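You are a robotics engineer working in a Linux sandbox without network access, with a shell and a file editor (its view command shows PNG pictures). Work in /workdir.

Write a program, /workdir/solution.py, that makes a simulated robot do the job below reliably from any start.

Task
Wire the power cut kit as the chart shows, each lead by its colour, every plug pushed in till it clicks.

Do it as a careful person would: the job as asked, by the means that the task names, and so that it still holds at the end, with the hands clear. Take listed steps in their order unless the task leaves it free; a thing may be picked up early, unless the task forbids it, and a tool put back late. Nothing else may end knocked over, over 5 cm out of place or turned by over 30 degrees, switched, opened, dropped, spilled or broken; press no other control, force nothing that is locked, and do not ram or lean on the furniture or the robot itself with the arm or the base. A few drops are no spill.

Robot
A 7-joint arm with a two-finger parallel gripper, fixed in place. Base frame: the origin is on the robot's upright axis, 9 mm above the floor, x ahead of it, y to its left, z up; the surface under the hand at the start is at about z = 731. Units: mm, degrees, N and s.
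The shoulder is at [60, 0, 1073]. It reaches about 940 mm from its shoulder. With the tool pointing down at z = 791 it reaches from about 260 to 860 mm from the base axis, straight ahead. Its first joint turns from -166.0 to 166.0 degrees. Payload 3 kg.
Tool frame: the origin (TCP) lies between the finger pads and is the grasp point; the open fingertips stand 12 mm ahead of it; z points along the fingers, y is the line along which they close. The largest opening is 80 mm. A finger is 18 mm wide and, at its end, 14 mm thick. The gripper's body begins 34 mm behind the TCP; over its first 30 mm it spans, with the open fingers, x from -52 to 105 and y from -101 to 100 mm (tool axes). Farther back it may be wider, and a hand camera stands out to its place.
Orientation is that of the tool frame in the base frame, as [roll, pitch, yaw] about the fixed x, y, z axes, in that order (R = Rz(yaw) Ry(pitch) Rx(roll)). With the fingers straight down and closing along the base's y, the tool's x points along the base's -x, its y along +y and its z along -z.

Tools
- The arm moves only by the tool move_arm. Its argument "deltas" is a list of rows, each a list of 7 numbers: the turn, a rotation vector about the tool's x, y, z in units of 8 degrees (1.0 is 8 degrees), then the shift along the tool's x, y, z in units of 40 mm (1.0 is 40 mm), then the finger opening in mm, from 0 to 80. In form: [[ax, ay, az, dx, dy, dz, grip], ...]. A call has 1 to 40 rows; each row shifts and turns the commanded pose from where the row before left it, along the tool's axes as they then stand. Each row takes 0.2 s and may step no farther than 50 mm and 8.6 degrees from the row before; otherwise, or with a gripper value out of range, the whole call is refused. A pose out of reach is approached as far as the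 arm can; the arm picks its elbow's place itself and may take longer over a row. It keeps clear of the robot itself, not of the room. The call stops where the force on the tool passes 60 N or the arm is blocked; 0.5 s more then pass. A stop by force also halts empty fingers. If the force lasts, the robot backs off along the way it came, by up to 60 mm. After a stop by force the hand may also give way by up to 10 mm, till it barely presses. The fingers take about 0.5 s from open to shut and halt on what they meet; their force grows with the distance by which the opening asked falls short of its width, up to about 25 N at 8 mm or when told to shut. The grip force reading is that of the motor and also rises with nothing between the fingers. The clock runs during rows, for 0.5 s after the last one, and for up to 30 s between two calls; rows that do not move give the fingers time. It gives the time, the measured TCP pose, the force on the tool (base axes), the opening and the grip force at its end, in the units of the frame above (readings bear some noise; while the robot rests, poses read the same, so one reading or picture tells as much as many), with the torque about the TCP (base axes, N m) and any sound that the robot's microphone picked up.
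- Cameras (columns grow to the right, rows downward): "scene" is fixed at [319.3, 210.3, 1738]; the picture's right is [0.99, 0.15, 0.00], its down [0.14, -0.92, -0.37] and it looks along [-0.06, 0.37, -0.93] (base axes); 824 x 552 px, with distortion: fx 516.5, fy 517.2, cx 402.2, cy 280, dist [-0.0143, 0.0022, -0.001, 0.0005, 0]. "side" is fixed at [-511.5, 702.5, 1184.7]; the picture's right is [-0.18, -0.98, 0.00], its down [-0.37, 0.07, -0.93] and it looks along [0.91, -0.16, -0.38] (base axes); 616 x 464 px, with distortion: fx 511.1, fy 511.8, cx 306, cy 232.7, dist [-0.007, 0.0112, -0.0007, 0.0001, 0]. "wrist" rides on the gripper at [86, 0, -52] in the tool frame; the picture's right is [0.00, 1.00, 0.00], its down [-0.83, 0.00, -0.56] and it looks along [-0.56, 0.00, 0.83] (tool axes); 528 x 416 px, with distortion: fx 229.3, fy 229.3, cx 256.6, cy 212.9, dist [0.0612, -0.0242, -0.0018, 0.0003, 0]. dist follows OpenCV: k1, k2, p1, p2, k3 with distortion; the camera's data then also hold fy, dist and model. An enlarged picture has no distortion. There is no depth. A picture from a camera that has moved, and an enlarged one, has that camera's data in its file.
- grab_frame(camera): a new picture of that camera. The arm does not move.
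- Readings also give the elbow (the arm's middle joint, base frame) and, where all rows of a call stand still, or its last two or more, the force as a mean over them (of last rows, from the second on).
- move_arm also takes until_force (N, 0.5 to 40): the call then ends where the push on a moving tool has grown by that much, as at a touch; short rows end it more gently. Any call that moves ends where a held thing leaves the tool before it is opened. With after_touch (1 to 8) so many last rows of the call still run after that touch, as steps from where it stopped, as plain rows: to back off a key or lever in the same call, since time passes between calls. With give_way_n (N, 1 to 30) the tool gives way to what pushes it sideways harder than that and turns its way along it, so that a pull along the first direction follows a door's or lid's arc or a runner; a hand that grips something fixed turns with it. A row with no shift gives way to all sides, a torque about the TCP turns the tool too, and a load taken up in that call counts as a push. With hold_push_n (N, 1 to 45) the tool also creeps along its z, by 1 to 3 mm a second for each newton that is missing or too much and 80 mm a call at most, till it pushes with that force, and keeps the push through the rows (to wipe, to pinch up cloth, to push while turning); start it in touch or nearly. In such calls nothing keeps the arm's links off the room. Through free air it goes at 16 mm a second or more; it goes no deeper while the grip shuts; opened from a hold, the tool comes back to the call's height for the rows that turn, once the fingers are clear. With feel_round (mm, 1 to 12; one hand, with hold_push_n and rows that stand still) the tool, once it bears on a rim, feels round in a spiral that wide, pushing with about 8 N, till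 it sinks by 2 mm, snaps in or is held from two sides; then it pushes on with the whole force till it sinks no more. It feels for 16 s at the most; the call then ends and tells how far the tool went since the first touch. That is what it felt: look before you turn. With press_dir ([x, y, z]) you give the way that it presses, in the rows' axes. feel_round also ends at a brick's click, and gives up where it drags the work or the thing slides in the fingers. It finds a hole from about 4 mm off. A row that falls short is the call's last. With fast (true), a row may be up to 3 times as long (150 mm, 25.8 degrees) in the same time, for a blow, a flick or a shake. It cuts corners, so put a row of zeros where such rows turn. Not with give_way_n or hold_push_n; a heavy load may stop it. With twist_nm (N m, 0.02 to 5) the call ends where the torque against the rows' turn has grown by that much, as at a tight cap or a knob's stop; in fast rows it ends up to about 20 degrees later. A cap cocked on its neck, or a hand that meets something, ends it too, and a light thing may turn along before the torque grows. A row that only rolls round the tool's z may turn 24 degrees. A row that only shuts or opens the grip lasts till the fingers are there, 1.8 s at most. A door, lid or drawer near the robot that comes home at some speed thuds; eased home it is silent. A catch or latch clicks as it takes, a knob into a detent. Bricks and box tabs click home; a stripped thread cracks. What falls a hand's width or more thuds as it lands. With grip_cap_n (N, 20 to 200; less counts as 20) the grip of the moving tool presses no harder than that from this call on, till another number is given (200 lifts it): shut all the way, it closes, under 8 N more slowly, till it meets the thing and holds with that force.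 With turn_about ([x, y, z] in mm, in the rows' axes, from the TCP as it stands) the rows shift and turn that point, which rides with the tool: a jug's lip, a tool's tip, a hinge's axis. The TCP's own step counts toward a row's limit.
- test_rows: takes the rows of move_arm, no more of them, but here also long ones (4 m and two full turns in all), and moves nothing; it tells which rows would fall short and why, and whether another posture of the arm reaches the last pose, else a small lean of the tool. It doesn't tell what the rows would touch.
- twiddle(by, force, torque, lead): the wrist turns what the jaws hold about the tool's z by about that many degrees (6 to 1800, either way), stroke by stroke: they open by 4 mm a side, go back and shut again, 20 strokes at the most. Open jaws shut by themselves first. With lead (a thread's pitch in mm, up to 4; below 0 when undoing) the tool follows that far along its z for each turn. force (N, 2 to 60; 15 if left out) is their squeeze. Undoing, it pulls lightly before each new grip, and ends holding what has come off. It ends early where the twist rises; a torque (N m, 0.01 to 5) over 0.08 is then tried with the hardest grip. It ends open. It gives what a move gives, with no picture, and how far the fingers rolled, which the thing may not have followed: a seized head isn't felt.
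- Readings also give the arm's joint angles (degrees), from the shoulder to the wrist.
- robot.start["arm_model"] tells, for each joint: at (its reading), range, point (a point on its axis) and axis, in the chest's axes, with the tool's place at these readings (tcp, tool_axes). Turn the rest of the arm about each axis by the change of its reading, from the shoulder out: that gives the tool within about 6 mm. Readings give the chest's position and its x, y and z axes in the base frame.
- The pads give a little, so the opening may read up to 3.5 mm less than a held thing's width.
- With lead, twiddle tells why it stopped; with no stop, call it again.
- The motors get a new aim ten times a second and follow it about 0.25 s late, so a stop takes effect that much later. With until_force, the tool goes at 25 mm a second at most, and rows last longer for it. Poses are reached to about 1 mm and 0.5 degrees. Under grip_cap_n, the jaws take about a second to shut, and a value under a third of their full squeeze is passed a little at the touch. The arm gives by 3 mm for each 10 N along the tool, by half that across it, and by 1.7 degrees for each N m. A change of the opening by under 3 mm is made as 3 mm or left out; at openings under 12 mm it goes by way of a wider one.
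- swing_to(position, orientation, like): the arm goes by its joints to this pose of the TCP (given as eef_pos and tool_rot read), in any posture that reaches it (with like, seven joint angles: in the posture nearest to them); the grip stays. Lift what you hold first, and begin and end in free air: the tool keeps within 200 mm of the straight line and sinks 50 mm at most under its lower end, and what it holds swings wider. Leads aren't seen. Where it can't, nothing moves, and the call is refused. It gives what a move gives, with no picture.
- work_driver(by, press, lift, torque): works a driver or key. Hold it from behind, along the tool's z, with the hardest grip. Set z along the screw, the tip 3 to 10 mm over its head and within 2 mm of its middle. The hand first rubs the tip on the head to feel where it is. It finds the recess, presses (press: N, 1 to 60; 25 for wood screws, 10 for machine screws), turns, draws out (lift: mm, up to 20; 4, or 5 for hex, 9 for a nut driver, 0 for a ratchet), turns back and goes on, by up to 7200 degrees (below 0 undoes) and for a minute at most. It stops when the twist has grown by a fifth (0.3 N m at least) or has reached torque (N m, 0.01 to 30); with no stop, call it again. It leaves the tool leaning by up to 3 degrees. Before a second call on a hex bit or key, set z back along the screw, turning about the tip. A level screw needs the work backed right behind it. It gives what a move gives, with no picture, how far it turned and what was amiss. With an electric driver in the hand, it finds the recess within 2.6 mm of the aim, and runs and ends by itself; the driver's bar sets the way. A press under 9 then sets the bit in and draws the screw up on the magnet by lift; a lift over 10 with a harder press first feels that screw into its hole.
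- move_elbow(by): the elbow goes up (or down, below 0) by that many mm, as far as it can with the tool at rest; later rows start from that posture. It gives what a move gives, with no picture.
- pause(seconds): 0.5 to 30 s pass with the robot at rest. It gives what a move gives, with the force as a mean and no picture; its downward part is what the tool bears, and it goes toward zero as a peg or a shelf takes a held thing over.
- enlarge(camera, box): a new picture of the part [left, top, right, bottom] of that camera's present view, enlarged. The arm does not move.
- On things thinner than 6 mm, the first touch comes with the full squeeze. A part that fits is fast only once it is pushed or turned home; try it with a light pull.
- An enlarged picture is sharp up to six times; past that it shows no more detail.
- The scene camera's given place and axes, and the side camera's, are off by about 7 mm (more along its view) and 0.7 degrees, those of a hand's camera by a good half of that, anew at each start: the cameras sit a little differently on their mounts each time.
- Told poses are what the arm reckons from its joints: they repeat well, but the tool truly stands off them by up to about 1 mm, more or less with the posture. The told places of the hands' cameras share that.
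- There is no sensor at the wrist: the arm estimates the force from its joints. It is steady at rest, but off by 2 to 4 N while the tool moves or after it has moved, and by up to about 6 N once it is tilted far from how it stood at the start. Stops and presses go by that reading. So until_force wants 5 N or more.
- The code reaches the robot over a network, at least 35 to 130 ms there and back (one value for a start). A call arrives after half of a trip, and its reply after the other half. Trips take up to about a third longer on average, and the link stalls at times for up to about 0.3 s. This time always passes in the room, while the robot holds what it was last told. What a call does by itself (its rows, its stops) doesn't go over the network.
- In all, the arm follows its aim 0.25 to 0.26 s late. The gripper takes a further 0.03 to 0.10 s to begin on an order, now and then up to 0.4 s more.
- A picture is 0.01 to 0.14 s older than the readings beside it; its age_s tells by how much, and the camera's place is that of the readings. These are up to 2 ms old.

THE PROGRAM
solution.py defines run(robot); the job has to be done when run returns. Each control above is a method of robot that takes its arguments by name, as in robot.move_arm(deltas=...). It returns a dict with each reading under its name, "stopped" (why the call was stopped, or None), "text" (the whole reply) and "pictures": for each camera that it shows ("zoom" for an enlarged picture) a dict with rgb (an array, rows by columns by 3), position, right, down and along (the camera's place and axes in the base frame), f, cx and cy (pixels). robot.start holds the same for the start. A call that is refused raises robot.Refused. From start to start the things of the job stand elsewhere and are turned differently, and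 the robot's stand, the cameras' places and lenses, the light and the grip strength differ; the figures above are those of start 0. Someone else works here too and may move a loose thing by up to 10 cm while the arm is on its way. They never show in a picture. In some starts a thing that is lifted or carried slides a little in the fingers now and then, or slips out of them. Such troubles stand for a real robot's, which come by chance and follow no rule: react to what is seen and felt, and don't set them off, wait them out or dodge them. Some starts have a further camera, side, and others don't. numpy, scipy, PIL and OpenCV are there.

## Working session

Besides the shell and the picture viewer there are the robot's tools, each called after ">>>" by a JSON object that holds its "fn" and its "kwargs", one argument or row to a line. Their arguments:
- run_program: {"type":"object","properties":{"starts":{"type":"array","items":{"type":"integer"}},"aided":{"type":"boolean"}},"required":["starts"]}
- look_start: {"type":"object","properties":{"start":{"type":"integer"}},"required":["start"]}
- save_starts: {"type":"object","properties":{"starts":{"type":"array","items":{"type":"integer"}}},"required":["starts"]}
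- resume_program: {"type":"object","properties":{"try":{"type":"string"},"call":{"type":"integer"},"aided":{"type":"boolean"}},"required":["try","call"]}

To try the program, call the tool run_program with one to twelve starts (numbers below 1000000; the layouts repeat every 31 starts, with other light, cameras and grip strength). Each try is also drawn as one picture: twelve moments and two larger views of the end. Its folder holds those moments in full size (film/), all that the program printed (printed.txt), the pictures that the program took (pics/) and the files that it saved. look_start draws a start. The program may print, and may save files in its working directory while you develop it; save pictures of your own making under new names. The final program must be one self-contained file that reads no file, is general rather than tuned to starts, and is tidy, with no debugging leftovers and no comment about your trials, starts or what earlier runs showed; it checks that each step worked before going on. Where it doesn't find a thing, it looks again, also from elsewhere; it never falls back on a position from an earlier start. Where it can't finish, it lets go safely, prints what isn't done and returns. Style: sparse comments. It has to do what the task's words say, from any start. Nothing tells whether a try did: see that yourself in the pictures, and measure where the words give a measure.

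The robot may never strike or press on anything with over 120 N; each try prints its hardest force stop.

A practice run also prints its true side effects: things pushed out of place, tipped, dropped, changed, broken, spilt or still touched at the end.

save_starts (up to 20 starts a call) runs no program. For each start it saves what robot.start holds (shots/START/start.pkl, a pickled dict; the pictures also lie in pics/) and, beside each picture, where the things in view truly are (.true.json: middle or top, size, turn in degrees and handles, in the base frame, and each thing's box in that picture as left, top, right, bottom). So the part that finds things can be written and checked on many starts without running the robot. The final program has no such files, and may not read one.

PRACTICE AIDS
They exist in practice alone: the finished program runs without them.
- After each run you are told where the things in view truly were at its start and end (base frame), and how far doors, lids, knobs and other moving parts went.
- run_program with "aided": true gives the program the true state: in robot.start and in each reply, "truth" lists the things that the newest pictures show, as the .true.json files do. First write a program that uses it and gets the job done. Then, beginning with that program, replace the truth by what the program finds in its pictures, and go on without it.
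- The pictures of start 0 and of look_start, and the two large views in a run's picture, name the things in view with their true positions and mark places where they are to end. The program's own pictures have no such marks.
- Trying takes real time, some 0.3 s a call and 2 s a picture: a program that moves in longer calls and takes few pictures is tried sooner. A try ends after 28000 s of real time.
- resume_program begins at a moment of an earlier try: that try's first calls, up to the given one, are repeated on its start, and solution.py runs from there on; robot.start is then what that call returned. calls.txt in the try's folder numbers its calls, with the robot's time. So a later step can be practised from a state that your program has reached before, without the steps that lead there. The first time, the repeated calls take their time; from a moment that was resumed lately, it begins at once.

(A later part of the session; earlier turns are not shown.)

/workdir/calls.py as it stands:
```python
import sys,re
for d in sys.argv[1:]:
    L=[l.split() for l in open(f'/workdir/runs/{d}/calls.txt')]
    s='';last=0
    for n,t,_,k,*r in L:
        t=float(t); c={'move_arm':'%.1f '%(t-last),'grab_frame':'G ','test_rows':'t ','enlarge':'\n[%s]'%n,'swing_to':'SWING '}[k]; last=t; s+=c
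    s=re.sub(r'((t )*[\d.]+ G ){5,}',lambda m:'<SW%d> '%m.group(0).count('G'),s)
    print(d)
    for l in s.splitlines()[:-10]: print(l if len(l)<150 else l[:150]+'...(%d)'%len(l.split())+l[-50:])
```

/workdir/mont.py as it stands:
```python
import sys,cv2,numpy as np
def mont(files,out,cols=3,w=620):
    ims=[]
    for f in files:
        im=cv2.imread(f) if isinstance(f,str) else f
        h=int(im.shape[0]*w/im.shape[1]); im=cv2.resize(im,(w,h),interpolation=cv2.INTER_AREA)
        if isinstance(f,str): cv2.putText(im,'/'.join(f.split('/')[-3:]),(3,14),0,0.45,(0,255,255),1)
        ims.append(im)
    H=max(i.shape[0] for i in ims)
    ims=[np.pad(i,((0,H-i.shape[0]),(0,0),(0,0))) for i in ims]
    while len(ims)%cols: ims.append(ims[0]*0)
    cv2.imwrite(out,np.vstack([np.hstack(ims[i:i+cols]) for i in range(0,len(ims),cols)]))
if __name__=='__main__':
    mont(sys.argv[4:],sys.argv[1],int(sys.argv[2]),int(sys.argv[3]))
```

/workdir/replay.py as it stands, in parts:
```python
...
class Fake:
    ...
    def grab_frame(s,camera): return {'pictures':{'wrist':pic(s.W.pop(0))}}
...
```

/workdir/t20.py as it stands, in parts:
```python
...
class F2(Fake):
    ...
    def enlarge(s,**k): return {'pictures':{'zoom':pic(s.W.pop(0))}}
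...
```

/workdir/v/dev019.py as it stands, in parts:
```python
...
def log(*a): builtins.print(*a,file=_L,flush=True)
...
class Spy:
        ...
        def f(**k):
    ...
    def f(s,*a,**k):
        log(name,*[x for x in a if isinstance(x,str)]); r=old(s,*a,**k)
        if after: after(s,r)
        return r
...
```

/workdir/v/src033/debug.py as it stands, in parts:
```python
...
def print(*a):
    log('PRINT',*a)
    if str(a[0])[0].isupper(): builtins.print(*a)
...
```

>>> {"fn": "run_program", "kwargs": {
  "starts": [387,388,389,390,391,392,393,394,395,396,397,398]
}}

```text
start 387: the program ran to its end; ended at 1382 s after 887 calls; force stops 5, the hardest at 136 N; side effects: none; picture: runs/044_start387/film.png
truly, at the start (base frame, mm): yellow lead middle [280.0, 541.0, 738.0]; yellow plug middle [368.0, 608.0, 741.0], turned -87.0 degrees; yellow plug middle [375.0, 484.0, 740.0], turned -86.0 degrees; red lead middle [243.0, 609.0, 738.0]; red plug middle [244.0, 720.0, 740.0], turned -34.0 degrees; red plug middle [347.0, 651.0, 740.0], turned -35.0 degrees; white lead middle [568.0, 201.0, 737.0]; white plug middle [556.0, 309.0, 740.0], turned -24.0 degrees; white plug middle [658.0, 261.0, 740.0], turned -9.0 degrees; blue lead middle [466.0, 427.0, 737.0]; blue plug middle [472.0, 528.0, 740.0], turned -56.0 degrees; blue plug middle [601.0, 430.0, 740.0], turned -80.0 degrees; green lead middle [634.0, 64.0, 736.0]; green plug middle [689.0, 152.0, 740.0], turned -58.0 degrees; green plug middle [724.0, 91.0, 741.0], turned -64.0 degrees
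truly, at the end (base frame, mm): yellow lead middle [385.0, 575.0, 753.0]; yellow plug middle [371.0, 711.0, 772.0], turned -47.0 degrees; yellow plug middle [505.0, 554.0, 772.0], turned -49.0 degrees; red lead middle [427.0, 511.0, 751.0]; red plug middle [441.0, 628.0, 772.0], turned -48.0 degrees; red plug middle [531.0, 524.0, 772.0], turned -49.0 degrees; white lead middle [556.0, 367.0, 752.0]; white plug middle [557.0, 493.0, 772.0], turned -47.0 degrees; white plug middle [660.0, 375.0, 772.0], turned -49.0 degrees; blue lead middle [577.0, 345.0, 753.0]; blue plug middle [583.0, 463.0, 772.0], turned -49.0 degrees; blue plug middle [704.0, 323.0, 772.0], turned -50.0 degrees; green lead middle [628.0, 295.0, 760.0]; green plug middle [609.0, 433.0, 772.0], turned -49.0 degrees; green plug middle [758.0, 251.0, 776.0], turned -50.0 degrees
the plug did not go into the hub radio socket
the red lead is not between the fingers
the lead caught on something
the fingers met something
All ten plugs have clicked home.

start 388: the program ran to its end; ended at 774 s after 507 calls; force stops 0; side effects: none; picture: runs/044_start388/film.png
truly, at the start (base frame, mm): yellow lead middle [135.0, 562.0, 747.0]; yellow plug middle [77.0, 659.0, 749.0], turned -13.0 degrees; yellow plug middle [262.0, 622.0, 748.0], turned -46.0 degrees; red lead middle [59.0, 651.0, 745.0]; red plug middle [159.0, 730.0, 748.0], turned -73.0 degrees; red plug middle [134.0, 614.0, 748.0], turned -63.0 degrees; white lead middle [334.0, 458.0, 749.0]; white plug middle [370.0, 561.0, 748.0], turned -57.0 degrees; white plug middle [433.0, 472.0, 749.0], turned -40.0 degrees; blue lead middle [310.0, 436.0, 748.0]; blue plug middle [239.0, 537.0, 748.0], turned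 6.0 degrees; blue plug middle [415.0, 508.0, 748.0], turned -33.0 degrees; green lead middle [482.0, 332.0, 745.0]; green plug middle [446.0, 443.0, 748.0], turned -1.0 degrees; green plug middle [557.0, 400.0, 749.0], turned -12.0 degrees
truly, at the end (base frame, mm): yellow lead middle [171.0, 663.0, 769.0]; yellow plug middle [140.0, 792.0, 780.0], turned -38.0 degrees; yellow plug middle [302.0, 658.0, 780.0], turned -40.0 degrees; red lead middle [222.0, 609.0, 762.0]; red plug middle [224.0, 721.0, 780.0], turned -38.0 degrees; red plug middle [332.0, 634.0, 780.0], turned -39.0 degrees; white lead middle [376.0, 491.0, 766.0]; white plug middle [363.0, 610.0, 780.0], turned -39.0 degrees; white plug middle [486.0, 512.0, 779.0], turned -38.0 degrees; blue lead middle [415.0, 462.0, 762.0]; blue plug middle [393.0, 585.0, 779.0], turned -38.0 degrees; blue plug middle [539.0, 469.0, 780.0], turned -39.0 degrees; green lead middle [472.0, 431.0, 766.0]; green plug middle [423.0, 561.0, 780.0], turned -38.0 degrees; green plug middle [609.0, 410.0, 781.0], turned -39.0 degrees
All ten plugs have clicked home.

start 389: the program ran to its end; ended at 798 s after 515 calls; force stops 0; side effects: none; picture: runs/044_start389/film.png
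truly, at the start (base frame, mm): yellow lead middle [262.0, 457.0, 738.0]; yellow plug middle [360.0, 558.0, 741.0], turned -59.0 degrees; yellow plug middle [330.0, 415.0, 741.0], turned -58.0 degrees; red lead middle [155.0, 564.0, 738.0]; red plug middle [184.0, 702.0, 741.0], turned -38.0 degrees; red plug middle [268.0, 523.0, 741.0], turned -60.0 degrees; white lead middle [511.0, 138.0, 737.0]; white plug middle [512.0, 274.0, 741.0], turned -16.0 degrees; white plug middle [609.0, 153.0, 742.0], turned -32.0 degrees; blue lead middle [400.0, 397.0, 738.0]; blue plug middle [394.0, 523.0, 741.0], turned -55.0 degrees; blue plug middle [535.0, 378.0, 741.0], turned -56.0 degrees; green lead middle [530.0, 150.0, 738.0]; green plug middle [565.0, 256.0, 741.0], turned -52.0 degrees; green plug middle [641.0, 158.0, 741.0], turned -52.0 degrees
truly, at the end (base frame, mm): yellow lead middle [342.0, 522.0, 759.0]; yellow plug middle [330.0, 652.0, 774.0], turned -46.0 degrees; yellow plug middle [470.0, 503.0, 774.0], turned -46.0 degrees; red lead middle [385.0, 462.0, 756.0]; red plug middle [404.0, 573.0, 774.0], turned -46.0 degrees; red plug middle [499.0, 474.0, 774.0], turned -46.0 degrees; white lead middle [518.0, 327.0, 751.0]; white plug middle [527.0, 444.0, 773.0], turned -46.0 degrees; white plug middle [635.0, 330.0, 774.0], turned -47.0 degrees; blue lead middle [562.0, 284.0, 761.0]; blue plug middle [555.0, 414.0, 775.0], turned -46.0 degrees; blue plug middle [682.0, 281.0, 774.0], turned -46.0 degrees; green lead middle [609.0, 248.0, 762.0]; green plug middle [583.0, 384.0, 774.0], turned -46.0 degrees; green plug middle [742.0, 214.0, 775.0], turned -48.0 degrees
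the fingers met something
All ten plugs have clicked home.

start 390: the program ran to its end; ended at 730 s after 497 calls; force stops 0; side effects: none; picture: runs/044_start390/film.png
truly, at the start (base frame, mm): yellow lead middle [197.0, 592.0, 744.0]; yellow plug middle [222.0, 712.0, 747.0], turned -31.0 degrees; yellow plug middle [308.0, 589.0, 747.0], turned -57.0 degrees; red lead middle [186.0, 538.0, 745.0]; red plug middle [117.0, 644.0, 747.0], turned 17.0 degrees; red plug middle [263.0, 612.0, 748.0], turned -1.0 degrees; white lead middle [439.0, 402.0, 745.0]; white plug middle [541.0, 468.0, 747.0], turned -93.0 degrees; white plug middle [513.0, 306.0, 747.0], turned -105.0 degrees; blue lead middle [327.0, 495.0, 744.0]; blue plug middle [329.0, 546.0, 747.0], turned -90.0 degrees; blue plug middle [452.0, 550.0, 747.0], turned -60.0 degrees; green lead middle [500.0, 288.0, 744.0]; green plug middle [533.0, 408.0, 747.0], turned -53.0 degrees; green plug middle [607.0, 271.0, 748.0], turned -30.0 degrees
truly, at the end (base frame, mm): yellow lead middle [252.0, 651.0, 764.0]; yellow plug middle [228.0, 780.0, 779.0], turned -42.0 degrees; yellow plug middle [381.0, 638.0, 779.0], turned -42.0 degrees; red lead middle [295.0, 596.0, 761.0]; red plug middle [308.0, 705.0, 778.0], turned -42.0 degrees; red plug middle [410.0, 611.0, 778.0], turned -43.0 degrees; white lead middle [469.0, 463.0, 766.0]; white plug middle [440.0, 585.0, 779.0], turned 138.0 degrees; white plug middle [557.0, 480.0, 778.0], turned -40.0 degrees; blue lead middle [479.0, 439.0, 762.0]; blue plug middle [468.0, 559.0, 778.0], turned -42.0 degrees; blue plug middle [607.0, 434.0, 779.0], turned -43.0 degrees; green lead middle [529.0, 407.0, 770.0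]; green plug middle [497.0, 532.0, 778.0], turned -41.0 degrees; green plug middle [668.0, 369.0, 783.0], turned -43.0 degrees
All ten plugs have clicked home.

start 391: the program ran to its end; ended at 1998 s after 1279 calls; force stops 0; side effects: none; picture: runs/044_start391/film.png
truly, at the start (base frame, mm): yellow lead middle [334.0, 358.0, 750.0]; yellow plug middle [354.0, 431.0, 752.0], turned -63.0 degrees; yellow plug middle [460.0, 380.0, 752.0], turned -73.0 degrees; red lead middle [169.0, 655.0, 748.0]; red plug middle [198.0, 788.0, 751.0], turned -43.0 degrees; red plug middle [290.0, 604.0, 751.0], turned -79.0 degrees; white lead middle [507.0, 226.0, 748.0]; white plug middle [515.0, 308.0, 751.0], turned -49.0 degrees; white plug middle [556.0, 309.0, 751.0], turned 12.0 degrees; blue lead middle [328.0, 373.0, 749.0]; blue plug middle [399.0, 464.0, 751.0], turned -67.0 degrees; blue plug middle [433.0, 347.0, 752.0], turned -70.0 degrees; green lead middle [641.0, 98.0, 748.0]; green plug middle [602.0, 201.0, 751.0], turned 1.0 degrees; green plug middle [700.0, 181.0, 752.0], turned -3.0 degrees; wiring chart middle [715.0, 662.0, 1019.0], turned -51.0 degrees
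truly, at the end (base frame, mm): yellow lead middle [299.0, 593.0, 763.0]; yellow plug middle [303.0, 700.0, 783.0], turned -53.0 degrees; yellow plug middle [431.0, 537.0, 783.0], turned -55.0 degrees; red lead middle [365.0, 521.0, 777.0]; red plug middle [370.0, 614.0, 783.0], turned -51.0 degrees; red plug middle [456.0, 506.0, 782.0], turned -51.0 degrees; white lead middle [461.0, 361.0, 764.0]; white plug middle [481.0, 475.0, 783.0], turned -51.0 degrees; white plug middle [580.0, 353.0, 783.0], turned -52.0 degrees; blue lead middle [518.0, 351.0, 773.0]; blue plug middle [506.0, 444.0, 784.0], turned -126.0 degrees; blue plug middle [623.0, 299.0, 783.0], turned -52.0 degrees; green lead middle [552.0, 272.0, 765.0]; green plug middle [531.0, 413.0, 783.0], turned -50.0 degrees; green plug middle [672.0, 226.0, 788.0], turned -54.0 degrees
the fingers met something
the lead caught on something
the lead caught on something
the lead caught on something
the lead caught on something
the lead caught on something
the lead caught on something
the lead caught on something
the lead caught on something
the lead caught on something
the lead caught on something
the blue plug sits badly in the fingers
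All ten plugs have clicked home.

start 392: the program ran to its end; ended at 828 s after 556 calls; force stops 0; side effects: none; picture: runs/044_start392/film.png
truly, at the start (base frame, mm): yellow lead middle [527.0, 245.0, 749.0]; yellow plug middle [604.0, 338.0, 750.0], turned -65.0 degrees; yellow plug middle [625.0, 188.0, 750.0], turned -100.0 degrees; red lead middle [428.0, 570.0, 746.0]; red plug middle [552.0, 591.0, 750.0], turned -103.0 degrees; red plug middle [463.0, 463.0, 750.0], turned -124.0 degrees; white lead middle [513.0, 56.0, 750.0]; white plug middle [593.0, 141.0, 751.0], turned -66.0 degrees; white plug middle [608.0, 36.0, 750.0], turned -69.0 degrees; blue lead middle [566.0, 152.0, 747.0]; blue plug middle [654.0, 220.0, 750.0], turned -86.0 degrees; blue plug middle [663.0, 96.0, 750.0], turned -86.0 degrees; green lead middle [504.0, 11.0, 747.0]; green plug middle [594.0, 54.0, 750.0], turned -92.0 degrees; green plug middle [600.0, -16.0, 751.0], turned -87.0 degrees
truly, at the end (base frame, mm): yellow lead middle [591.0, 388.0, 764.0]; yellow plug middle [657.0, 505.0, 782.0], turned -83.0 degrees; yellow plug middle [678.0, 297.0, 782.0], turned -84.0 degrees; red lead middle [586.0, 318.0, 764.0]; red plug middle [667.0, 396.0, 782.0], turned -83.0 degrees; red plug middle [682.0, 258.0, 782.0], turned -84.0 degrees; white lead middle [610.0, 130.0, 763.0]; white plug middle [687.0, 219.0, 782.0], turned -83.0 degrees; white plug middle [705.0, 63.0, 781.0], turned -84.0 degrees; blue lead middle [620.0, 83.0, 769.0]; blue plug middle [691.0, 180.0, 783.0], turned -83.0 degrees; blue plug middle [713.0, -5.0, 782.0], turned -84.0 degrees; green lead middle [635.0, 15.0, 774.0]; green plug middle [696.0,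 141.0, 782.0], turned -82.0 degrees; green plug middle [719.0, -95.0, 784.0], turned -85.0 degrees
All ten plugs have clicked home.

start 393: the program ran to its end; ended at 777 s after 526 calls; force stops 0; side effects: none; picture: runs/044_start393/film.png
truly, at the start (base frame, mm): yellow lead middle [327.0, 502.0, 744.0]; yellow plug middle [407.0, 600.0, 746.0], turned -77.0 degrees; yellow plug middle [407.0, 473.0, 747.0], turned -40.0 degrees; red lead middle [265.0, 601.0, 743.0]; red plug middle [222.0, 697.0, 746.0], turned -7.0 degrees; red plug middle [332.0, 690.0, 746.0], turned -17.0 degrees; white lead middle [473.0, 171.0, 743.0]; white plug middle [501.0, 247.0, 746.0], turned -96.0 degrees; white plug middle [611.0, 133.0, 746.0], turned -91.0 degrees; blue lead middle [398.0, 392.0, 743.0]; blue plug middle [466.0, 483.0, 746.0], turned -60.0 degrees; blue plug middle [507.0, 343.0, 746.0], turned -88.0 degrees; green lead middle [504.0, 169.0, 744.0]; green plug middle [603.0, 256.0, 746.0], turned -65.0 degrees; green plug middle [582.0, 81.0, 746.0], turned -103.0 degrees
truly, at the end (base frame, mm): yellow lead middle [372.0, 546.0, 761.0]; yellow plug middle [385.0, 677.0, 778.0], turned -58.0 degrees; yellow plug middle [493.0, 501.0, 778.0], turned -58.0 degrees; red lead middle [403.0, 477.0, 760.0]; red plug middle [442.0, 584.0, 779.0], turned -58.0 degrees; red plug middle [514.0, 467.0, 778.0], turned -59.0 degrees; white lead middle [505.0, 317.0, 760.0]; white plug middle [535.0, 432.0, 778.0], turned -58.0 degrees; white plug middle [619.0, 299.0, 778.0], turned -58.0 degrees; blue lead middle [533.0, 277.0, 764.0]; blue plug middle [556.0, 398.0, 779.0], turned -58.0 degrees; blue plug middle [655.0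, 241.0, 778.0], turned -59.0 degrees; green lead middle [576.0, 226.0, 765.0]; green plug middle [578.0, 364.0, 779.0], turned -58.0 degrees; green plug middle [698.0, 163.0, 781.0], turned -60.0 degrees
All ten plugs have clicked home.

start 394: the program ran to its end; ended at 1131 s after 843 calls; force stops 0; side effects: none; picture: runs/044_start394/film.png
truly, at the start (base frame, mm): yellow lead middle [391.0, 399.0, 738.0]; yellow plug middle [399.0, 503.0, 740.0], turned -65.0 degrees; yellow plug middle [526.0, 395.0, 740.0], turned -69.0 degrees; red lead middle [354.0, 663.0, 737.0]; red plug middle [386.0, 785.0, 740.0], turned -63.0 degrees; red plug middle [471.0, 627.0, 740.0], turned -49.0 degrees; white lead middle [524.0, 258.0, 738.0]; white plug middle [607.0, 343.0, 740.0], turned -69.0 degrees; white plug middle [618.0, 224.0, 740.0], turned -71.0 degrees; blue lead middle [504.0, 351.0, 737.0]; blue plug middle [565.0, 416.0, 740.0], turned -106.0 degrees; blue plug middle [617.0, 323.0, 740.0], turned -70.0 degrees; green lead middle [607.0, 56.0, 737.0]; green plug middle [601.0, 162.0, 740.0], turned -24.0 degrees; green plug middle [696.0, 117.0, 741.0], turned -26.0 degrees
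truly, at the end (base frame, mm): yellow lead middle [460.0, 517.0, 756.0]; yellow plug middle [468.0, 651.0, 771.0], turned -56.0 degrees; yellow plug middle [581.0, 473.0, 771.0], turned -57.0 degrees; red lead middle [489.0, 452.0, 753.0]; red plug middle [526.0, 557.0, 771.0], turned -56.0 degrees; red plug middle [603.0, 441.0, 771.0], turned -56.0 degrees; white lead middle [595.0, 296.0, 752.0]; white plug middle [624.0, 408.0, 771.0], turned -56.0 degrees; white plug middle [712.0, 278.0, 771.0], turned -56.0 degrees; blue lead middle [629.0, 251.0, 757.0]; blue plug middle [646.0, 376.0, 772.0], turned -56.0 degrees; blue plug middle [749.0, 220.0, 771.0], turned -57.0 degrees; green lead middle [667.0, 204.0, 763.0]; green plug middle [667.0, 344.0, 771.0], turned -56.0 degrees; green plug middle [791.0, 143.0, 776.0], turned -59.0 degrees
the fingers met something
the fingers met something
All ten plugs have clicked home.

start 395: the program ran to its end; ended at 649 s after 438 calls; force stops 0; side effects: none; picture: runs/044_start395/film.png
truly, at the start (base frame, mm): yellow lead middle [331.0, 470.0, 739.0]; yellow plug middle [292.0, 587.0, 742.0], turned -20.0 degrees; yellow plug middle [451.0, 511.0, 742.0], turned -33.0 degrees; red lead middle [81.0, 618.0, 734.0]; red plug middle [27.0, 737.0, 742.0], turned -3.0 degrees; red plug middle [178.0, 674.0, 742.0], turned -14.0 degrees; white lead middle [437.0, 417.0, 741.0]; white plug middle [425.0, 534.0, 742.0], turned -59.0 degrees; white plug middle [579.0, 408.0, 742.0], turned -65.0 degrees; blue lead middle [404.0, 476.0, 738.0]; blue plug middle [422.0, 587.0, 742.0], turned -43.0 degrees; blue plug middle [513.0, 503.0, 742.0], turned -43.0 degrees; green lead middle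 [627.0, 314.0, 738.0]; green plug middle [655.0, 410.0, 742.0], turned -65.0 degrees; green plug middle [726.0, 350.0, 742.0], turned -31.0 degrees
truly, at the end (base frame, mm): yellow lead middle [289.0, 658.0, 759.0]; yellow plug middle [260.0, 785.0, 775.0], turned -36.0 degrees; yellow plug middle [419.0, 661.0, 776.0], turned -38.0 degrees; red lead middle [341.0, 606.0, 758.0]; red plug middle [344.0, 719.0, 775.0], turned -38.0 degrees; red plug middle [451.0, 635.0, 775.0], turned -38.0 degrees; white lead middle [509.0, 484.0, 755.0]; white plug middle [484.0, 609.0, 775.0], turned -38.0 degrees; white plug middle [608.0, 513.0, 775.0], turned -38.0 degrees; blue lead middle [532.0, 466.0, 757.0]; blue plug middle [517.0, 584.0, 775.0], turned -38.0 degrees; blue plug middle [661.0, 471.0, 775.0], turned -39.0 degrees; green lead middle [594.0, 426.0, 764.0]; green plug middle [550.0, 558.0, 775.0], turned -38.0 degrees; green plug middle [731.0, 413.0, 776.0], turned -39.0 degrees
All ten plugs have clicked home.

start 396: the program ran to its end; ended at 693 s after 459 calls; force stops 0; side effects: none; picture: runs/044_start396/film.png
truly, at the start (base frame, mm): yellow lead middle [280.0, 449.0, 737.0]; yellow plug middle [351.0, 516.0, 737.0], turned -94.0 degrees; yellow plug middle [381.0, 421.0, 740.0], turned -66.0 degrees; red lead middle [101.0, 571.0, 734.0]; red plug middle [137.0, 701.0, 737.0], turned -36.0 degrees; red plug middle [212.0, 542.0, 737.0], turned -65.0 degrees; white lead middle [431.0, 282.0, 735.0]; white plug middle [513.0, 358.0, 737.0], turned -88.0 degrees; white plug middle [529.0, 238.0, 737.0], turned -75.0 degrees; blue lead middle [375.0, 387.0, 736.0]; blue plug middle [394.0, 497.0, 737.0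], turned -43.0 degrees; blue plug middle [484.0, 411.0, 737.0], turned -43.0 degrees; green lead middle [451.0, 218.0, 734.0]; green plug middle [534.0, 292.0, 737.0], turned -82.0 degrees; green plug middle [550.0, 169.0, 737.0], turned -82.0 degrees
truly, at the end (base frame, mm): yellow lead middle [296.0, 568.0, 753.0]; yellow plug middle [274.0, 697.0, 769.0], turned -45.0 degrees; yellow plug middle [420.0, 548.0, 769.0], turned -45.0 degrees; red lead middle [336.0, 507.0, 751.0]; red plug middle [350.0, 618.0, 769.0], turned -45.0 degrees; red plug middle [448.0, 520.0, 769.0], turned -45.0 degrees; white lead middle [482.0, 371.0, 753.0]; white plug middle [476.0, 493.0, 769.0], turned -45.0 degrees; white plug middle [588.0, 382.0, 769.0], turned -45.0 degrees; blue lead middle [509.0, 342.0, 756.0]; blue plug middle [504.0, 465.0, 769.0], turned -45.0 degrees; blue plug middle [637.0, 334.0, 769.0], turned -45.0 degrees; green lead middle [566.0, 302.0, 758.0]; green plug middle [532.0, 437.0, 769.0], turned -44.0 degrees; green plug middle [701.0, 268.0, 769.0], turned -46.0 degrees
All ten plugs have clicked home.

start 397: the program ran to its end; ended at 695 s after 462 calls; force stops 0; side effects: none; picture: runs/044_start397/film.png
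truly, at the start (base frame, mm): yellow lead middle [312.0, 316.0, 737.0]; yellow plug middle [262.0, 434.0, 743.0], turned -18.0 degrees; yellow plug middle [440.0, 349.0, 743.0], turned -39.0 degrees; red lead middle [193.0, 580.0, 740.0]; red plug middle [152.0, 717.0, 743.0], turned 0.0 degrees; red plug middle [301.0, 597.0, 743.0], turned -16.0 degrees; white lead middle [504.0, 202.0, 740.0]; white plug middle [529.0, 313.0, 743.0], turned -47.0 degrees; white plug middle [604.0, 224.0, 743.0], turned -35.0 degrees; blue lead middle [340.0, 445.0, 740.0]; blue plug middle [367.0, 569.0, 743.0], turned -34.0 degrees; blue plug middle [436.0, 455.0, 743.0], turned -43.0 degrees; green lead middle [595.0, 84.0, 740.0]; green plug middle [647.0, 139.0, 743.0], turned -89.0 degrees; green plug middle [709.0, 101.0, 744.0], turned -57.0 degrees; wiring chart middle [701.0, 682.0, 993.0], turned -43.0 degrees
truly, at the end (base frame, mm): yellow lead middle [309.0, 534.0, 762.0]; yellow plug middle [289.0, 665.0, 775.0], turned -44.0 degrees; yellow plug middle [439.0, 519.0, 775.0], turned -44.0 degrees; red lead middle [352.0, 480.0, 756.0]; red plug middle [367.0, 588.0, 775.0], turned -43.0 degrees; red plug middle [467.0, 492.0, 775.0], turned -43.0 degrees; white lead middle [506.0, 339.0, 759.0]; white plug middle [496.0, 465.0, 775.0], turned -43.0 degrees; white plug middle [610.0, 357.0, 775.0], turned -44.0 degrees; blue lead middle [529.0, 321.0, 760.0]; blue plug middle [523.0, 438.0, 775.0], turned -43.0 degrees; blue plug middle [659.0, 309.0, 775.0], turned -44.0 degrees; green lead middle [584.0, 274.0, 768.0]; green plug middle [552.0, 411.0, 775.0], turned -43.0 degrees; green plug middle [719.0, 243.0, 779.0], turned -44.0 degrees
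All ten plugs have clicked home.

start 398: the program ran to its end; ended at 800 s after 538 calls; force stops 0; side effects: none; picture: runs/044_start398/film.png
truly, at the start (base frame, mm): yellow lead middle [361.0, 369.0, 742.0]; yellow plug middle [319.0, 475.0, 745.0], turned -13.0 degrees; yellow plug middle [453.0, 440.0, 744.0], turned -15.0 degrees; red lead middle [141.0, 585.0, 741.0]; red plug middle [140.0, 692.0, 744.0], turned -39.0 degrees; red plug middle [261.0, 619.0, 744.0], turned -53.0 degrees; white lead middle [495.0, 240.0, 742.0]; white plug middle [483.0, 346.0, 744.0], turned -24.0 degrees; white plug middle [575.0, 309.0, 744.0], turned -26.0 degrees; blue lead middle [298.0, 478.0, 741.0]; blue plug middle [370.0, 587.0, 744.0], turned -66.0 degrees; blue plug middle [392.0, 439.0, 744.0], turned -73.0 degrees; green lead middle [576.0, 236.0, 741.0]; green plug middle [549.0, 345.0, 744.0], turned -20.0 degrees; green plug middle [666.0, 302.0, 744.0], turned -20.0 degrees
truly, at the end (base frame, mm): yellow lead middle [281.0, 568.0, 758.0]; yellow plug middle [257.0, 698.0, 776.0], turned -40.0 degrees; yellow plug middle [410.0, 561.0, 776.0], turned -42.0 degrees; red lead middle [333.0, 507.0, 762.0]; red plug middle [337.0, 625.0, 777.0], turned -41.0 degrees; red plug middle [440.0, 533.0, 776.0], turned -40.0 degrees; white lead middle [473.0, 389.0, 758.0]; white plug middle [470.0, 507.0, 776.0], turned -41.0 degrees; white plug middle [588.0, 404.0, 777.0], turned -42.0 degrees; blue lead middle [518.0, 354.0, 764.0]; blue plug middle [501.0, 481.0, 777.0], turned -41.0 degrees; blue plug middle [640.0, 358.0, 777.0], turned -42.0 degrees; green lead middle [568.0, 320.0, 766.0]; green plug middle [531.0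, 454.0, 777.0], turned -41.0 degrees; green plug middle [703.0, 296.0, 779.0], turned -42.0 degrees
the fingers met something
All ten plugs have clicked home.
```

```bash
cd /workdir; sed -i 's/len(l)<150 else/len(l)<int(__import__("os").environ.get("W",150)) else/' calls.py; W=900 python3 calls.py 044_start387; cat seq.py
```

```text
044_start387
<SW19> 4.8 3.3 3.2 1.0 t 1.5 
[47]3.2 3.4 1.0 2.8 7.5 1.5 0.8 0.9 0.8 2.8 4.4 1.1 1.5 1.0 6.9 <SW9> t 1.8 
[85]3.1 4.1 1.0 2.9 3.4 1.5 0.8 0.9 0.8 2.7 4.4 1.4 1.5 1.0 6.9 <SW9> t 2.4 
[123]3.3 3.8 1.0 2.8 2.3 1.1 6.2 1.5 0.8 0.8 0.9 2.5 4.7 1.8 1.5 1.0 6.9 <SW9> t 3.2 
[163]3.2 3.8 1.0 2.8 3.5 1.1 6.8 1.5 0.8 0.9 0.8 2.0 4.6 0.8 1.1 1.5 1.0 6.8 <SW9> t 4.3 
[204]3.2 3.5 1.0 2.7 0.9 1.2 4.0 8.6 2.3 1.5 0.8 0.8 0.9 2.9 5.0 1.9 1.0 1.2 1.5 1.7 0.8 0.8 1.0 3.4 4.4 1.5 1.0 1.2 1.5 1.2 1.2 1.7 1.4 1.9 1.8 0.8 0.8 0.9 1.6 0.8 0.9 0.8 3.5 4.4 1.2 1.1 1.2 1.4 1.3 1.3 0.8 1.8 0.8 0.8 0.9 3.4 4.4 1.2 1.1 1.2 1.5 1.2 1.2 1.7 1.4 1.9 1.8 1.0 0.8 0.9 1.6 0.8 0.9 0.8 3.4 4.7 1.2 1.0 1.3 1.4 1.2 1.3 1.6 1.4 1.9 1.8 0.9 0.8 1.8 0.9 1.0 0.8 3.5 4.4 1.2 1.1 1.2 1.4 1.3 1.4 1.7 1.4 1.9 1.9 1.1 1.7 1.0 0.8 0.9 3.4 4.4 1.3 1.0 1.3 1.4 1.2 1.3 1.6 1.4 1.8 1.9 0.8 0.8 1.9 0.8 0.8 0.9 3.4 4.5 1.2 1.0 1.2 1.1 1.8 0.8 1.0 0.9 3.4 4.4 1.3 1.0 1.3 1.7 1.1 10.8 2.1 1.0 1.5 1.0 7.2 <SW9> t 4.7 
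[377]3.9 4.0 1.1 2.6 1.9 2.6 1.0 1.5 1.0 8.1 <SW9> t 4.9 
[410]4.0 3.8 1.0 2.8 9.1 1.4 0.9 1.0 0.8 2.6 4.4 0.8 1.4 1.5 1.0 6.8 <SW9> t 4.8 
[449]3.9 3.7 1.0 2.7 3.7 1.4 0.8 0.9 0.8 1.7 4.2 0.9 1.3 1.5 1.0 6.8 <SW9> t 3.3 
[488]3.2 4.1 1.0 2.9 5.6 1.6 0.9 0.8 0.9 2.6 4.6 1.5 1.5 0.8 6.9 <SW9> t 4.4 
[526]3.9 3.5 1.0 3.1 1.9 3.0 1.0 1.5 1.1 8.0 <SW9> t 3.7 
[559]3.1 3.8 1.1 3.1 1.6 3.0 0.9 1.5 1.0 8.1 <SW9> t 4.4 
[592]3.8 3.6 0.9 2.7 3.2 2.7 1.1 1.5 1.0 8.1 <SW9> t 4.2 
[625]3.8 3.5 1.0 2.8 7.5 1.5 0.8 0.8 0.9 2.9 4.7 1.1 1.5 1.0 6.9 <SW9> t 4.2 
[663]3.6 3.7 1.4 1.0 1.6 1.0 7.8 <SW9> t 4.0 
[693]4.0 3.6 1.1 2.7 2.9 1.4 0.8 0.9 0.8 2.5 4.5 1.3 1.5 1.1 6.8 <SW19> t 2.4 
[755]3.2 3.7 1.8 2.7 2.8 0.8 2.3 2.7 1.0 1.5 1.1 8.0 <SW9> t 4.4 
[790]3.1 4.4 2.3 1.0 8.1 <SW9> t 4.4 
[818]3.9 3.8 1.0 2.9 6.2 2.8 0.8 1.5 1.1 8.0 <SW9> t 3.6 
[851]3.9 3.7 1.0 2.7 4.5 1.4 0.9 0.8 0.8 3.0 4.4 1.4 1.5 1.1 6.8 2.0 
import cv2,glob,sys
from mont import mont
d=sys.argv[1]; num=lambda f:int(f.split('/')[-1].split('_')[0])
z=sorted(glob.glob(f'runs/{d}/pics/*zoom.png'),key=num); W=sorted(glob.glob(f'runs/{d}/pics/*wrist.png'),key=num)
ims=[]; x0,x1=int(sys.argv[2]),int(sys.argv[3])
for i in map(int,sys.argv[4:]):
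    im=cv2.imread([w for w in W if num(w)<num(z[i-1])][-5])[120:305,x0:x1]; cv2.putText(im,str(i),(5,20),0,0.6,(0,255,255),2); ims.append(im)
mont(ims,'v/a.jpg',5,390)
```

>>> {"fn": "save_starts", "kwargs": {
  "starts": [387,391,394]
}}

```text
shots/387: start.pkl, pics/000_scene.true.json, pics/000_wrist.true.json, pics/000_side.true.json
shots/391: start.pkl, pics/000_scene.true.json, pics/000_wrist.true.json, pics/000_side.true.json
shots/394: start.pkl, pics/000_scene.true.json, pics/000_wrist.true.json, pics/000_side.true.json
```

```bash
cd /workdir && python3 seq.py 044_start387 60 450 1 2 3 4 5 6 7 8 9 10; cat > solution.py <<'E'
def run(robot):
    print([l for l in robot.start['text'].splitlines() if not l.startswith(('chest','elbow','joint'))])
    robot.grab_frame(camera='wrist')
    robot.enlarge(camera='side',box=[150,100,450,326])
E
sed -n 204,245p runs/044_start387/calls.txt | tr '\n' ';'
```

```text
204 310.9 s enlarge;205 314.1 s move_arm;206 317.6 s move_arm;207 318.6 s move_arm;208 321.3 s move_arm;209 322.2 s move_arm;210 323.4 s move_arm;211 327.4 s move_arm;212 336.0 s move_arm;213 338.3 s move_arm;214 339.8 s move_arm;215 340.6 s move_arm;216 341.4 s move_arm;217 342.3 s move_arm;218 345.2 s move_arm;219 350.2 s move_arm;220 352.1 s move_arm;221 353.1 s move_arm;222 354.3 s move_arm;223 355.8 s move_arm;224 357.5 s move_arm;225 358.3 s move_arm;226 359.1 s move_arm;227 360.1 s move_arm;228 363.5 s move_arm;229 367.9 s move_arm;230 369.4 s move_arm;231 370.4 s move_arm;232 371.6 s move_arm;233 373.1 s move_arm;234 374.3 s move_arm;235 375.5 s move_arm;236 377.2 s move_arm;237 378.6 s move_arm;238 380.5 s move_arm;239 382.3 s move_arm;240 383.1 s move_arm;241 383.9 s move_arm;242 384.8 s move_arm;243 386.4 s move_arm;244 387.2 s move_arm;245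 388.1 s move_arm;
```

View /workdir/v/a.jpg

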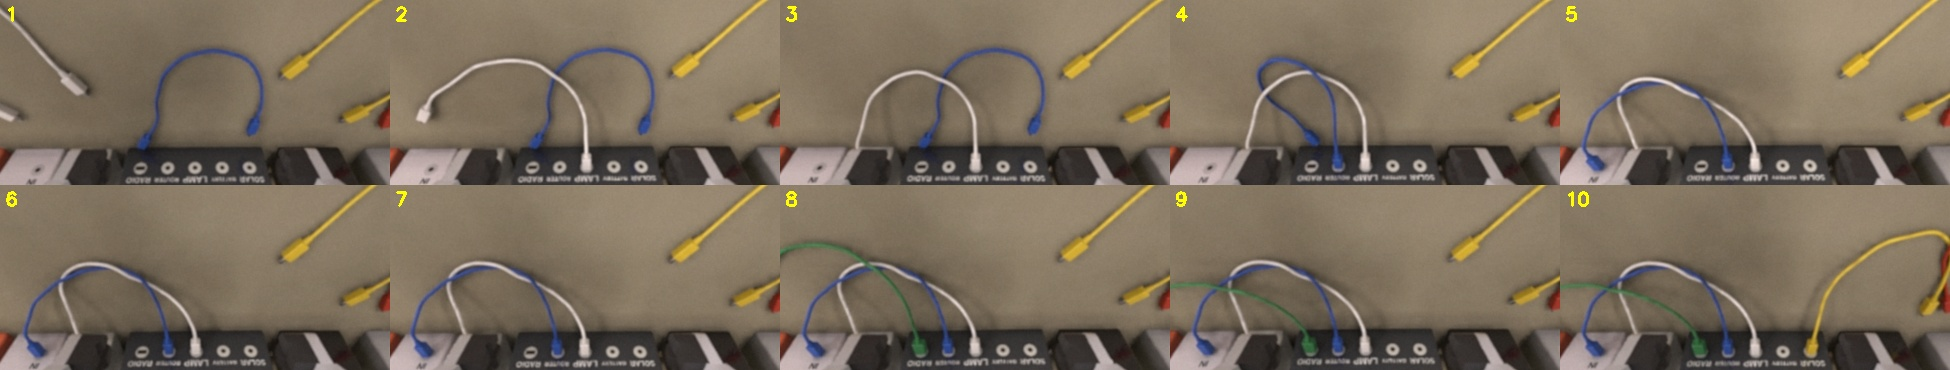

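>>> {"fn": "resume_program", "kwargs": {
  "try": "044_start387",
  "call": 219
}}

```text
start 387: the program ran to its end; ended at 351 s after 2 calls; force stops 0; side effects: pk green lead a is still touched; picture: runs/046_start387/film.png
truly, at the start (base frame, mm): yellow lead middle [280.0, 541.0, 738.0]; yellow plug middle [368.0, 608.0, 741.0], turned -87.0 degrees; yellow plug middle [375.0, 484.0, 740.0], turned -86.0 degrees; red lead middle [243.0, 609.0, 738.0]; red plug middle [244.0, 720.0, 740.0], turned -34.0 degrees; red plug middle [347.0, 651.0, 740.0], turned -35.0 degrees; white lead middle [568.0, 201.0, 737.0]; white plug middle [556.0, 309.0, 740.0], turned -24.0 degrees; white plug middle [658.0, 261.0, 740.0], turned -9.0 degrees; blue lead middle [466.0, 427.0, 737.0]; blue plug middle [472.0, 528.0, 740.0], turned -56.0 degrees; blue plug middle [601.0, 430.0, 740.0], turned -80.0 degrees; green lead middle [634.0, 64.0, 736.0]; green plug middle [689.0, 152.0, 740.0], turned -58.0 degrees; green plug middle [724.0, 91.0, 741.0], turned -64.0 degrees
truly, at the end (base frame, mm): yellow lead middle [280.0, 541.0, 738.0]; yellow plug middle [368.0, 608.0, 741.0], turned -87.0 degrees; yellow plug middle [375.0, 484.0, 740.0], turned -86.0 degrees; red lead middle [243.0, 609.0, 738.0]; red plug middle [244.0, 720.0, 740.0], turned -34.0 degrees; red plug middle [347.0, 651.0, 740.0], turned -35.0 degrees; white lead middle [557.0, 367.0, 752.0]; white plug middle [557.0, 493.0, 772.0], turned -48.0 degrees; white plug middle [660.0, 375.0, 772.0], turned -49.0 degrees; blue lead middle [577.0, 345.0, 753.0]; blue plug middle [583.0, 463.0, 772.0], turned -49.0 degrees; blue plug middle [704.0, 323.0, 772.0], turned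 -49.0 degrees; green lead middle [558.0, 299.0, 742.0]; green plug middle [605.0, 429.0, 765.0], turned -49.0 degrees; green plug middle [653.0, 188.0, 741.0], turned -141.0 degrees; wiring chart middle [801.0, 671.0, 995.0], turned -48.0 degrees
['clock: 350.2', 'eef_pos: [603.6, 427.9, 779.5]', 'tool_rot: [-179.6, 27.8, -139.0]', 'force: [-3.1, -3.8, 0.5]', 'moment: [0.21, -0.22, 0.1]', 'opening: 15.1', 'grip_force: 24.8', "stopped in row 22: the force on the tool changed by as much as was asked; the commanded pose now lies on the row's line, as far along as the tool got"]
```

```bash
cd /workdir && ls runs/046_start387/pics; python3 -c "
import cv2,numpy as np,glob
fs=sorted(glob.glob('runs/046_start387/pics/*.png')); z=sorted(glob.glob('runs/044_start387/pics/*zoom.png'),key=lambda f:int(f.split('/')[-1].split('_')[0]))
ims=[cv2.resize(cv2.imread(f),(620,488)) for f in [z[4]]+fs]; cv2.imwrite('v/a.jpg',np.hstack(ims))"
```

```text
256_wrist.json
256_wrist.png
257_zoom.json
257_zoom.png
```

View /workdir/v/a.jpg

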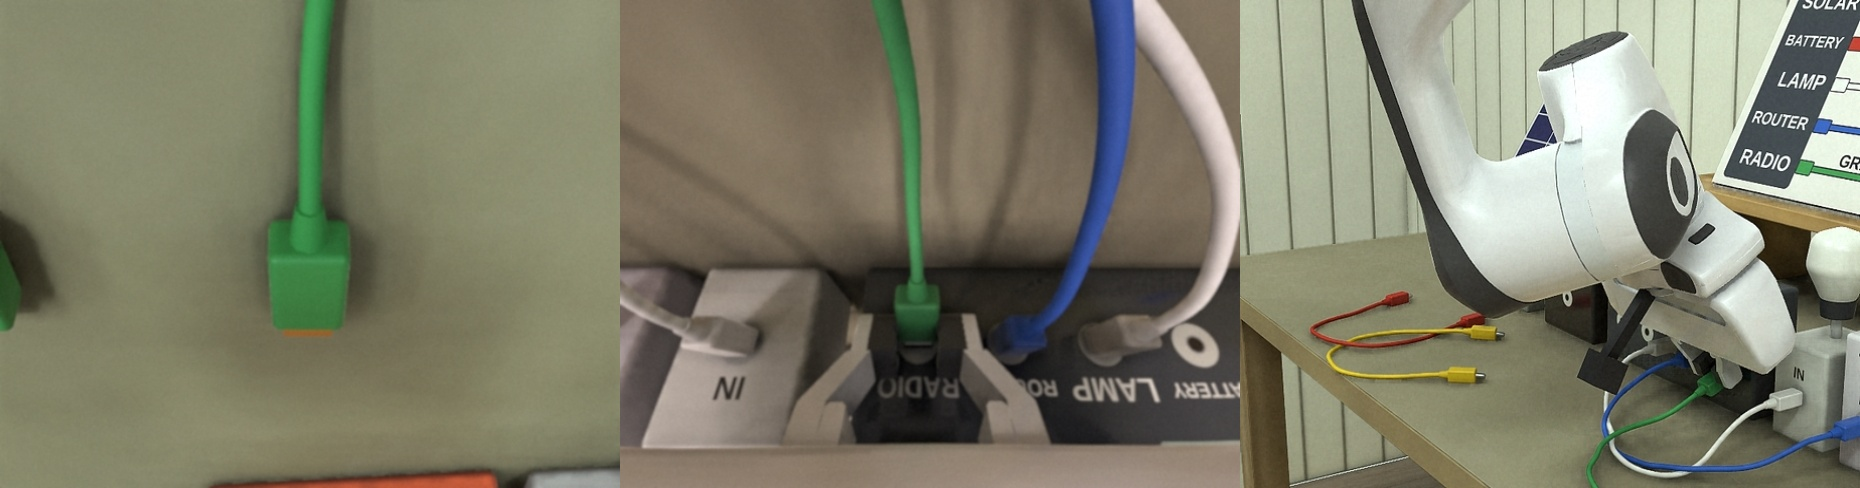

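>>> {"fn": "resume_program", "kwargs": {
  "try": "044_start387",
  "call": 217
}}

```text
start 387: the program ran to its end; ended at 343 s after 2 calls; force stops 0; side effects: pk green lead a is still touched; picture: runs/047_start387/film.png
truly, at the start (base frame, mm): yellow lead middle [280.0, 541.0, 738.0]; yellow plug middle [368.0, 608.0, 741.0], turned -87.0 degrees; yellow plug middle [375.0, 484.0, 740.0], turned -86.0 degrees; red lead middle [243.0, 609.0, 738.0]; red plug middle [244.0, 720.0, 740.0], turned -34.0 degrees; red plug middle [347.0, 651.0, 740.0], turned -35.0 degrees; white lead middle [568.0, 201.0, 737.0]; white plug middle [556.0, 309.0, 740.0], turned -24.0 degrees; white plug middle [658.0, 261.0, 740.0], turned -9.0 degrees; blue lead middle [466.0, 427.0, 737.0]; blue plug middle [472.0, 528.0, 740.0], turned -56.0 degrees; blue plug middle [601.0, 430.0, 740.0], turned -80.0 degrees; green lead middle [634.0, 64.0, 736.0]; green plug middle [689.0, 152.0, 740.0], turned -58.0 degrees; green plug middle [724.0, 91.0, 741.0], turned -64.0 degrees
truly, at the end (base frame, mm): yellow lead middle [280.0, 541.0, 738.0]; yellow plug middle [368.0, 608.0, 741.0], turned -87.0 degrees; yellow plug middle [375.0, 484.0, 740.0], turned -86.0 degrees; red lead middle [243.0, 609.0, 738.0]; red plug middle [244.0, 720.0, 740.0], turned -34.0 degrees; red plug middle [347.0, 651.0, 740.0], turned -35.0 degrees; white lead middle [557.0, 367.0, 752.0]; white plug middle [557.0, 493.0, 772.0], turned -48.0 degrees; white plug middle [660.0, 375.0, 772.0], turned -49.0 degrees; blue lead middle [577.0, 345.0, 753.0]; blue plug middle [583.0, 463.0, 772.0], turned -49.0 degrees; blue plug middle [704.0, 323.0, 772.0], turned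 -49.0 degrees; green lead middle [554.0, 293.0, 743.0]; green plug middle [598.0, 423.0, 767.0], turned -50.0 degrees; green plug middle [653.0, 187.0, 741.0], turned -138.0 degrees; wiring chart middle [801.0, 671.0, 995.0], turned -48.0 degrees
['clock: 342.3', 'eef_pos: [590.4, 416.3, 783.1]', 'tool_rot: [-180.0, 29.1, -139.5]', 'force: [-0.9, -2.7, -1.4]', 'moment: [0.25, -0.11, -0.06]', 'opening: 15.1', 'grip_force: 24.8']
```

```bash
cd /workdir && cat > t22.py <<'E'
import glob,re,numpy as np
np.set_printoptions(precision=1,suppress=True,linewidth=200)
ok=[]
for f in sorted(sum([glob.glob(f'runs/{r}_*/log.txt') for r in __import__('sys').argv[1:]],[])):
    L=open(f).read().splitlines(); blk=[]
    for l in L:
        if l.startswith('plug_in'): name=l[8:]; blk=[]
        elif l.startswith('   #'): blk.append(l)
        elif l.startswith('PUSH'):
            seat=np.array(l.split('[')[1].split(']')[0].split(),float); res='True' in l
            k=max(i for i,b in enumerate(blk) if "'until_force': 6}" in b)
            P=[np.array(b.split('[')[1].split(']')[0].split(),float)-seat for b in blk[k:]]
            F=[float(b.split('F [')[1].split(']')[0].split()[1]) for b in blk[k:]]
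            s=[i for i,b in enumerate(blk[k:]) if 'snap' in b]
            if res and s[0]<=1: ok.append([P[0][1],P[s[0]][1]])
            else: print(f[5:17],name,res,s,np.array(P)[:,1],np.array(F).round()[1:])
            blk=[]
print(len(ok),np.percentile(ok,[0,1,5,50,95,99,100],axis=0).T)
E
python3 t22.py 019 020 023 027 043 | cut -c1-200
```

```text
019_start1/l router True [2] [-8.7 -5.  -2.  -0.9 -0.9] [ -1. -29.  -9.  -4.]
019_start1/l weather radio False [] [ -9.9  -8.9 -15.3] [-4. -0.]
019_start1/l weather radio False [] [ -9.7  -9.7 -14.3] [-4. -0.]
019_start12/ weather radio False [] [ -6.1  -4.4 -15.8] [3. 2.]
019_start16/ solar panel True [2] [-9.3 -5.6 -1.5 -1.5 -1.6] [ -8. -26. -13.  -4.]
019_start19/ hub lamp True [4] [-8.3 -2.8 -2.7 -3.2  2.2  2.   2.   1.9] [ -2. -32. -37. -28. -12.  -8.  -4.]
019_start19/ hub router True [2] [-4.  -2.  -0.8 -0.8 -0.8] [ -2. -35. -16.  -4.]
019_start19/ router True [4] [-7.  -2.4 -2.4 -1.1  0.7  0.7  0.7] [ -2. -35. -30. -33. -16.  -6.]
019_start7/l standby lamp True [6] [-9.1 -4.  -3.7 -3.8 -4.2  1.7  6.   6.   6. ] [ -3. -37. -40. -40. -28. -26. -11.  -6.]
020_start147 weather radio False [] [ -8.2  -7.8 -15. ] [-2.  3.]
020_start147 weather radio False [] [ -8.1  -8.  -14.2] [-4.  1.]
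020_start148 hub solar False [] [ -7.1  -6.5 -14.2] [-4. -1.]
020_start148 hub solar True [3] [-7.1 -3.3 -3.1 -0.1 -0.1 -0.1 -0.1] [ -6. -39. -30. -11.  -9.  -5.]
020_start150 weather radio True [10] [-11.   -5.8  -5.8  -5.8  -5.9  -5.9  -5.9  -6.   -6.   -6.   -4.4] [-1.  0.  0.  0. -0. -0. -0. -1. -1. -4.]
020_start154 weather radio False [] [-10.2 -10.1 -10.1 -13.8] [-6. -2. -0.]
020_start154 weather radio False [] [-10.3 -10.  -14.1] [-4. -0.]
023_start127 hub router False [] [ -8.9  -8.2 -14.9] [-2. -0.]
023_start127 standby lamp True [3] [-6.9 -2.2 -2.  -0.5 -0.5 -0.5 -0.5] [ -6. -40. -35. -14.  -8.  -2.]
023_start133 hub battery False [] [ -9.2  -8.4 -15.1] [-2.  3.]
023_start133 hub battery False [] [-10.5 -10.  -14.2] [-0.  4.]
023_start180 weather radio False [] [ -9.7  -9.  -14.1] [-1.  2.]
023_start180 weather radio False [] [ -9.4  -9.4 -14.3] [-5.  1.]
023_start182 hub lamp False [] [ -7.8  -7.3 -13.8] [-5. -1.]
023_start186 solar panel False [] [ -8.8  -8.4 -14.3] [-4.  1.]
027_start329 weather radio False [] [-10.5 -10.2 -14.2] [7. 1.]
027_start329 weather radio False [] [-10.6 -10.4 -14.2] [-1.  1.]
027_start329 weather radio False [] [-10.5  -9.8 -14.2] [4. 2.]
027_start329 hub router True [4] [-9.8 -6.8 -6.6 -5.5 -3.7 -3.7 -3.7 -3.7] [  0. -34. -34. -33. -16.  -9.  -5.]
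043_start379 router True [5] [-7.1 -3.1 -2.8 -3.2 -3.6  0.6  0.9  0.9] [ -5. -39. -39. -39. -36. -13.  -6.]
043_start384 hub solar True [4] [-9.9 -5.5 -5.4 -6.1 -3.  -3.1 -3.2 -3.2] [ -2. -37. -41. -29. -13.  -8.  -5.]
043_start384 hub battery True [2] [-9.1 -3.6 -0.7 -0.7 -0.7] [ -2. -25. -12.  -4.]
043_start386 hub lamp False [] [-10.7  -9.8 -14.4] [-6. -1.]
043_start405 weather radio False [] [ -5.7  -5.5 -15. ] [-2.  2.]
043_start405 weather radio False [] [ -5.5  -5.6 -14.6] [-2.  2.]
043_start405 weather radio False [] [ -5.7  -5.7 -13.5] [-3.  0.]
449 [[-12.2 -11.6 -10.3  -7.4  -2.9  -1.8  -1.2]
 [ -5.2  -4.6  -3.   -0.5   2.7   9.2  10.5]]
```

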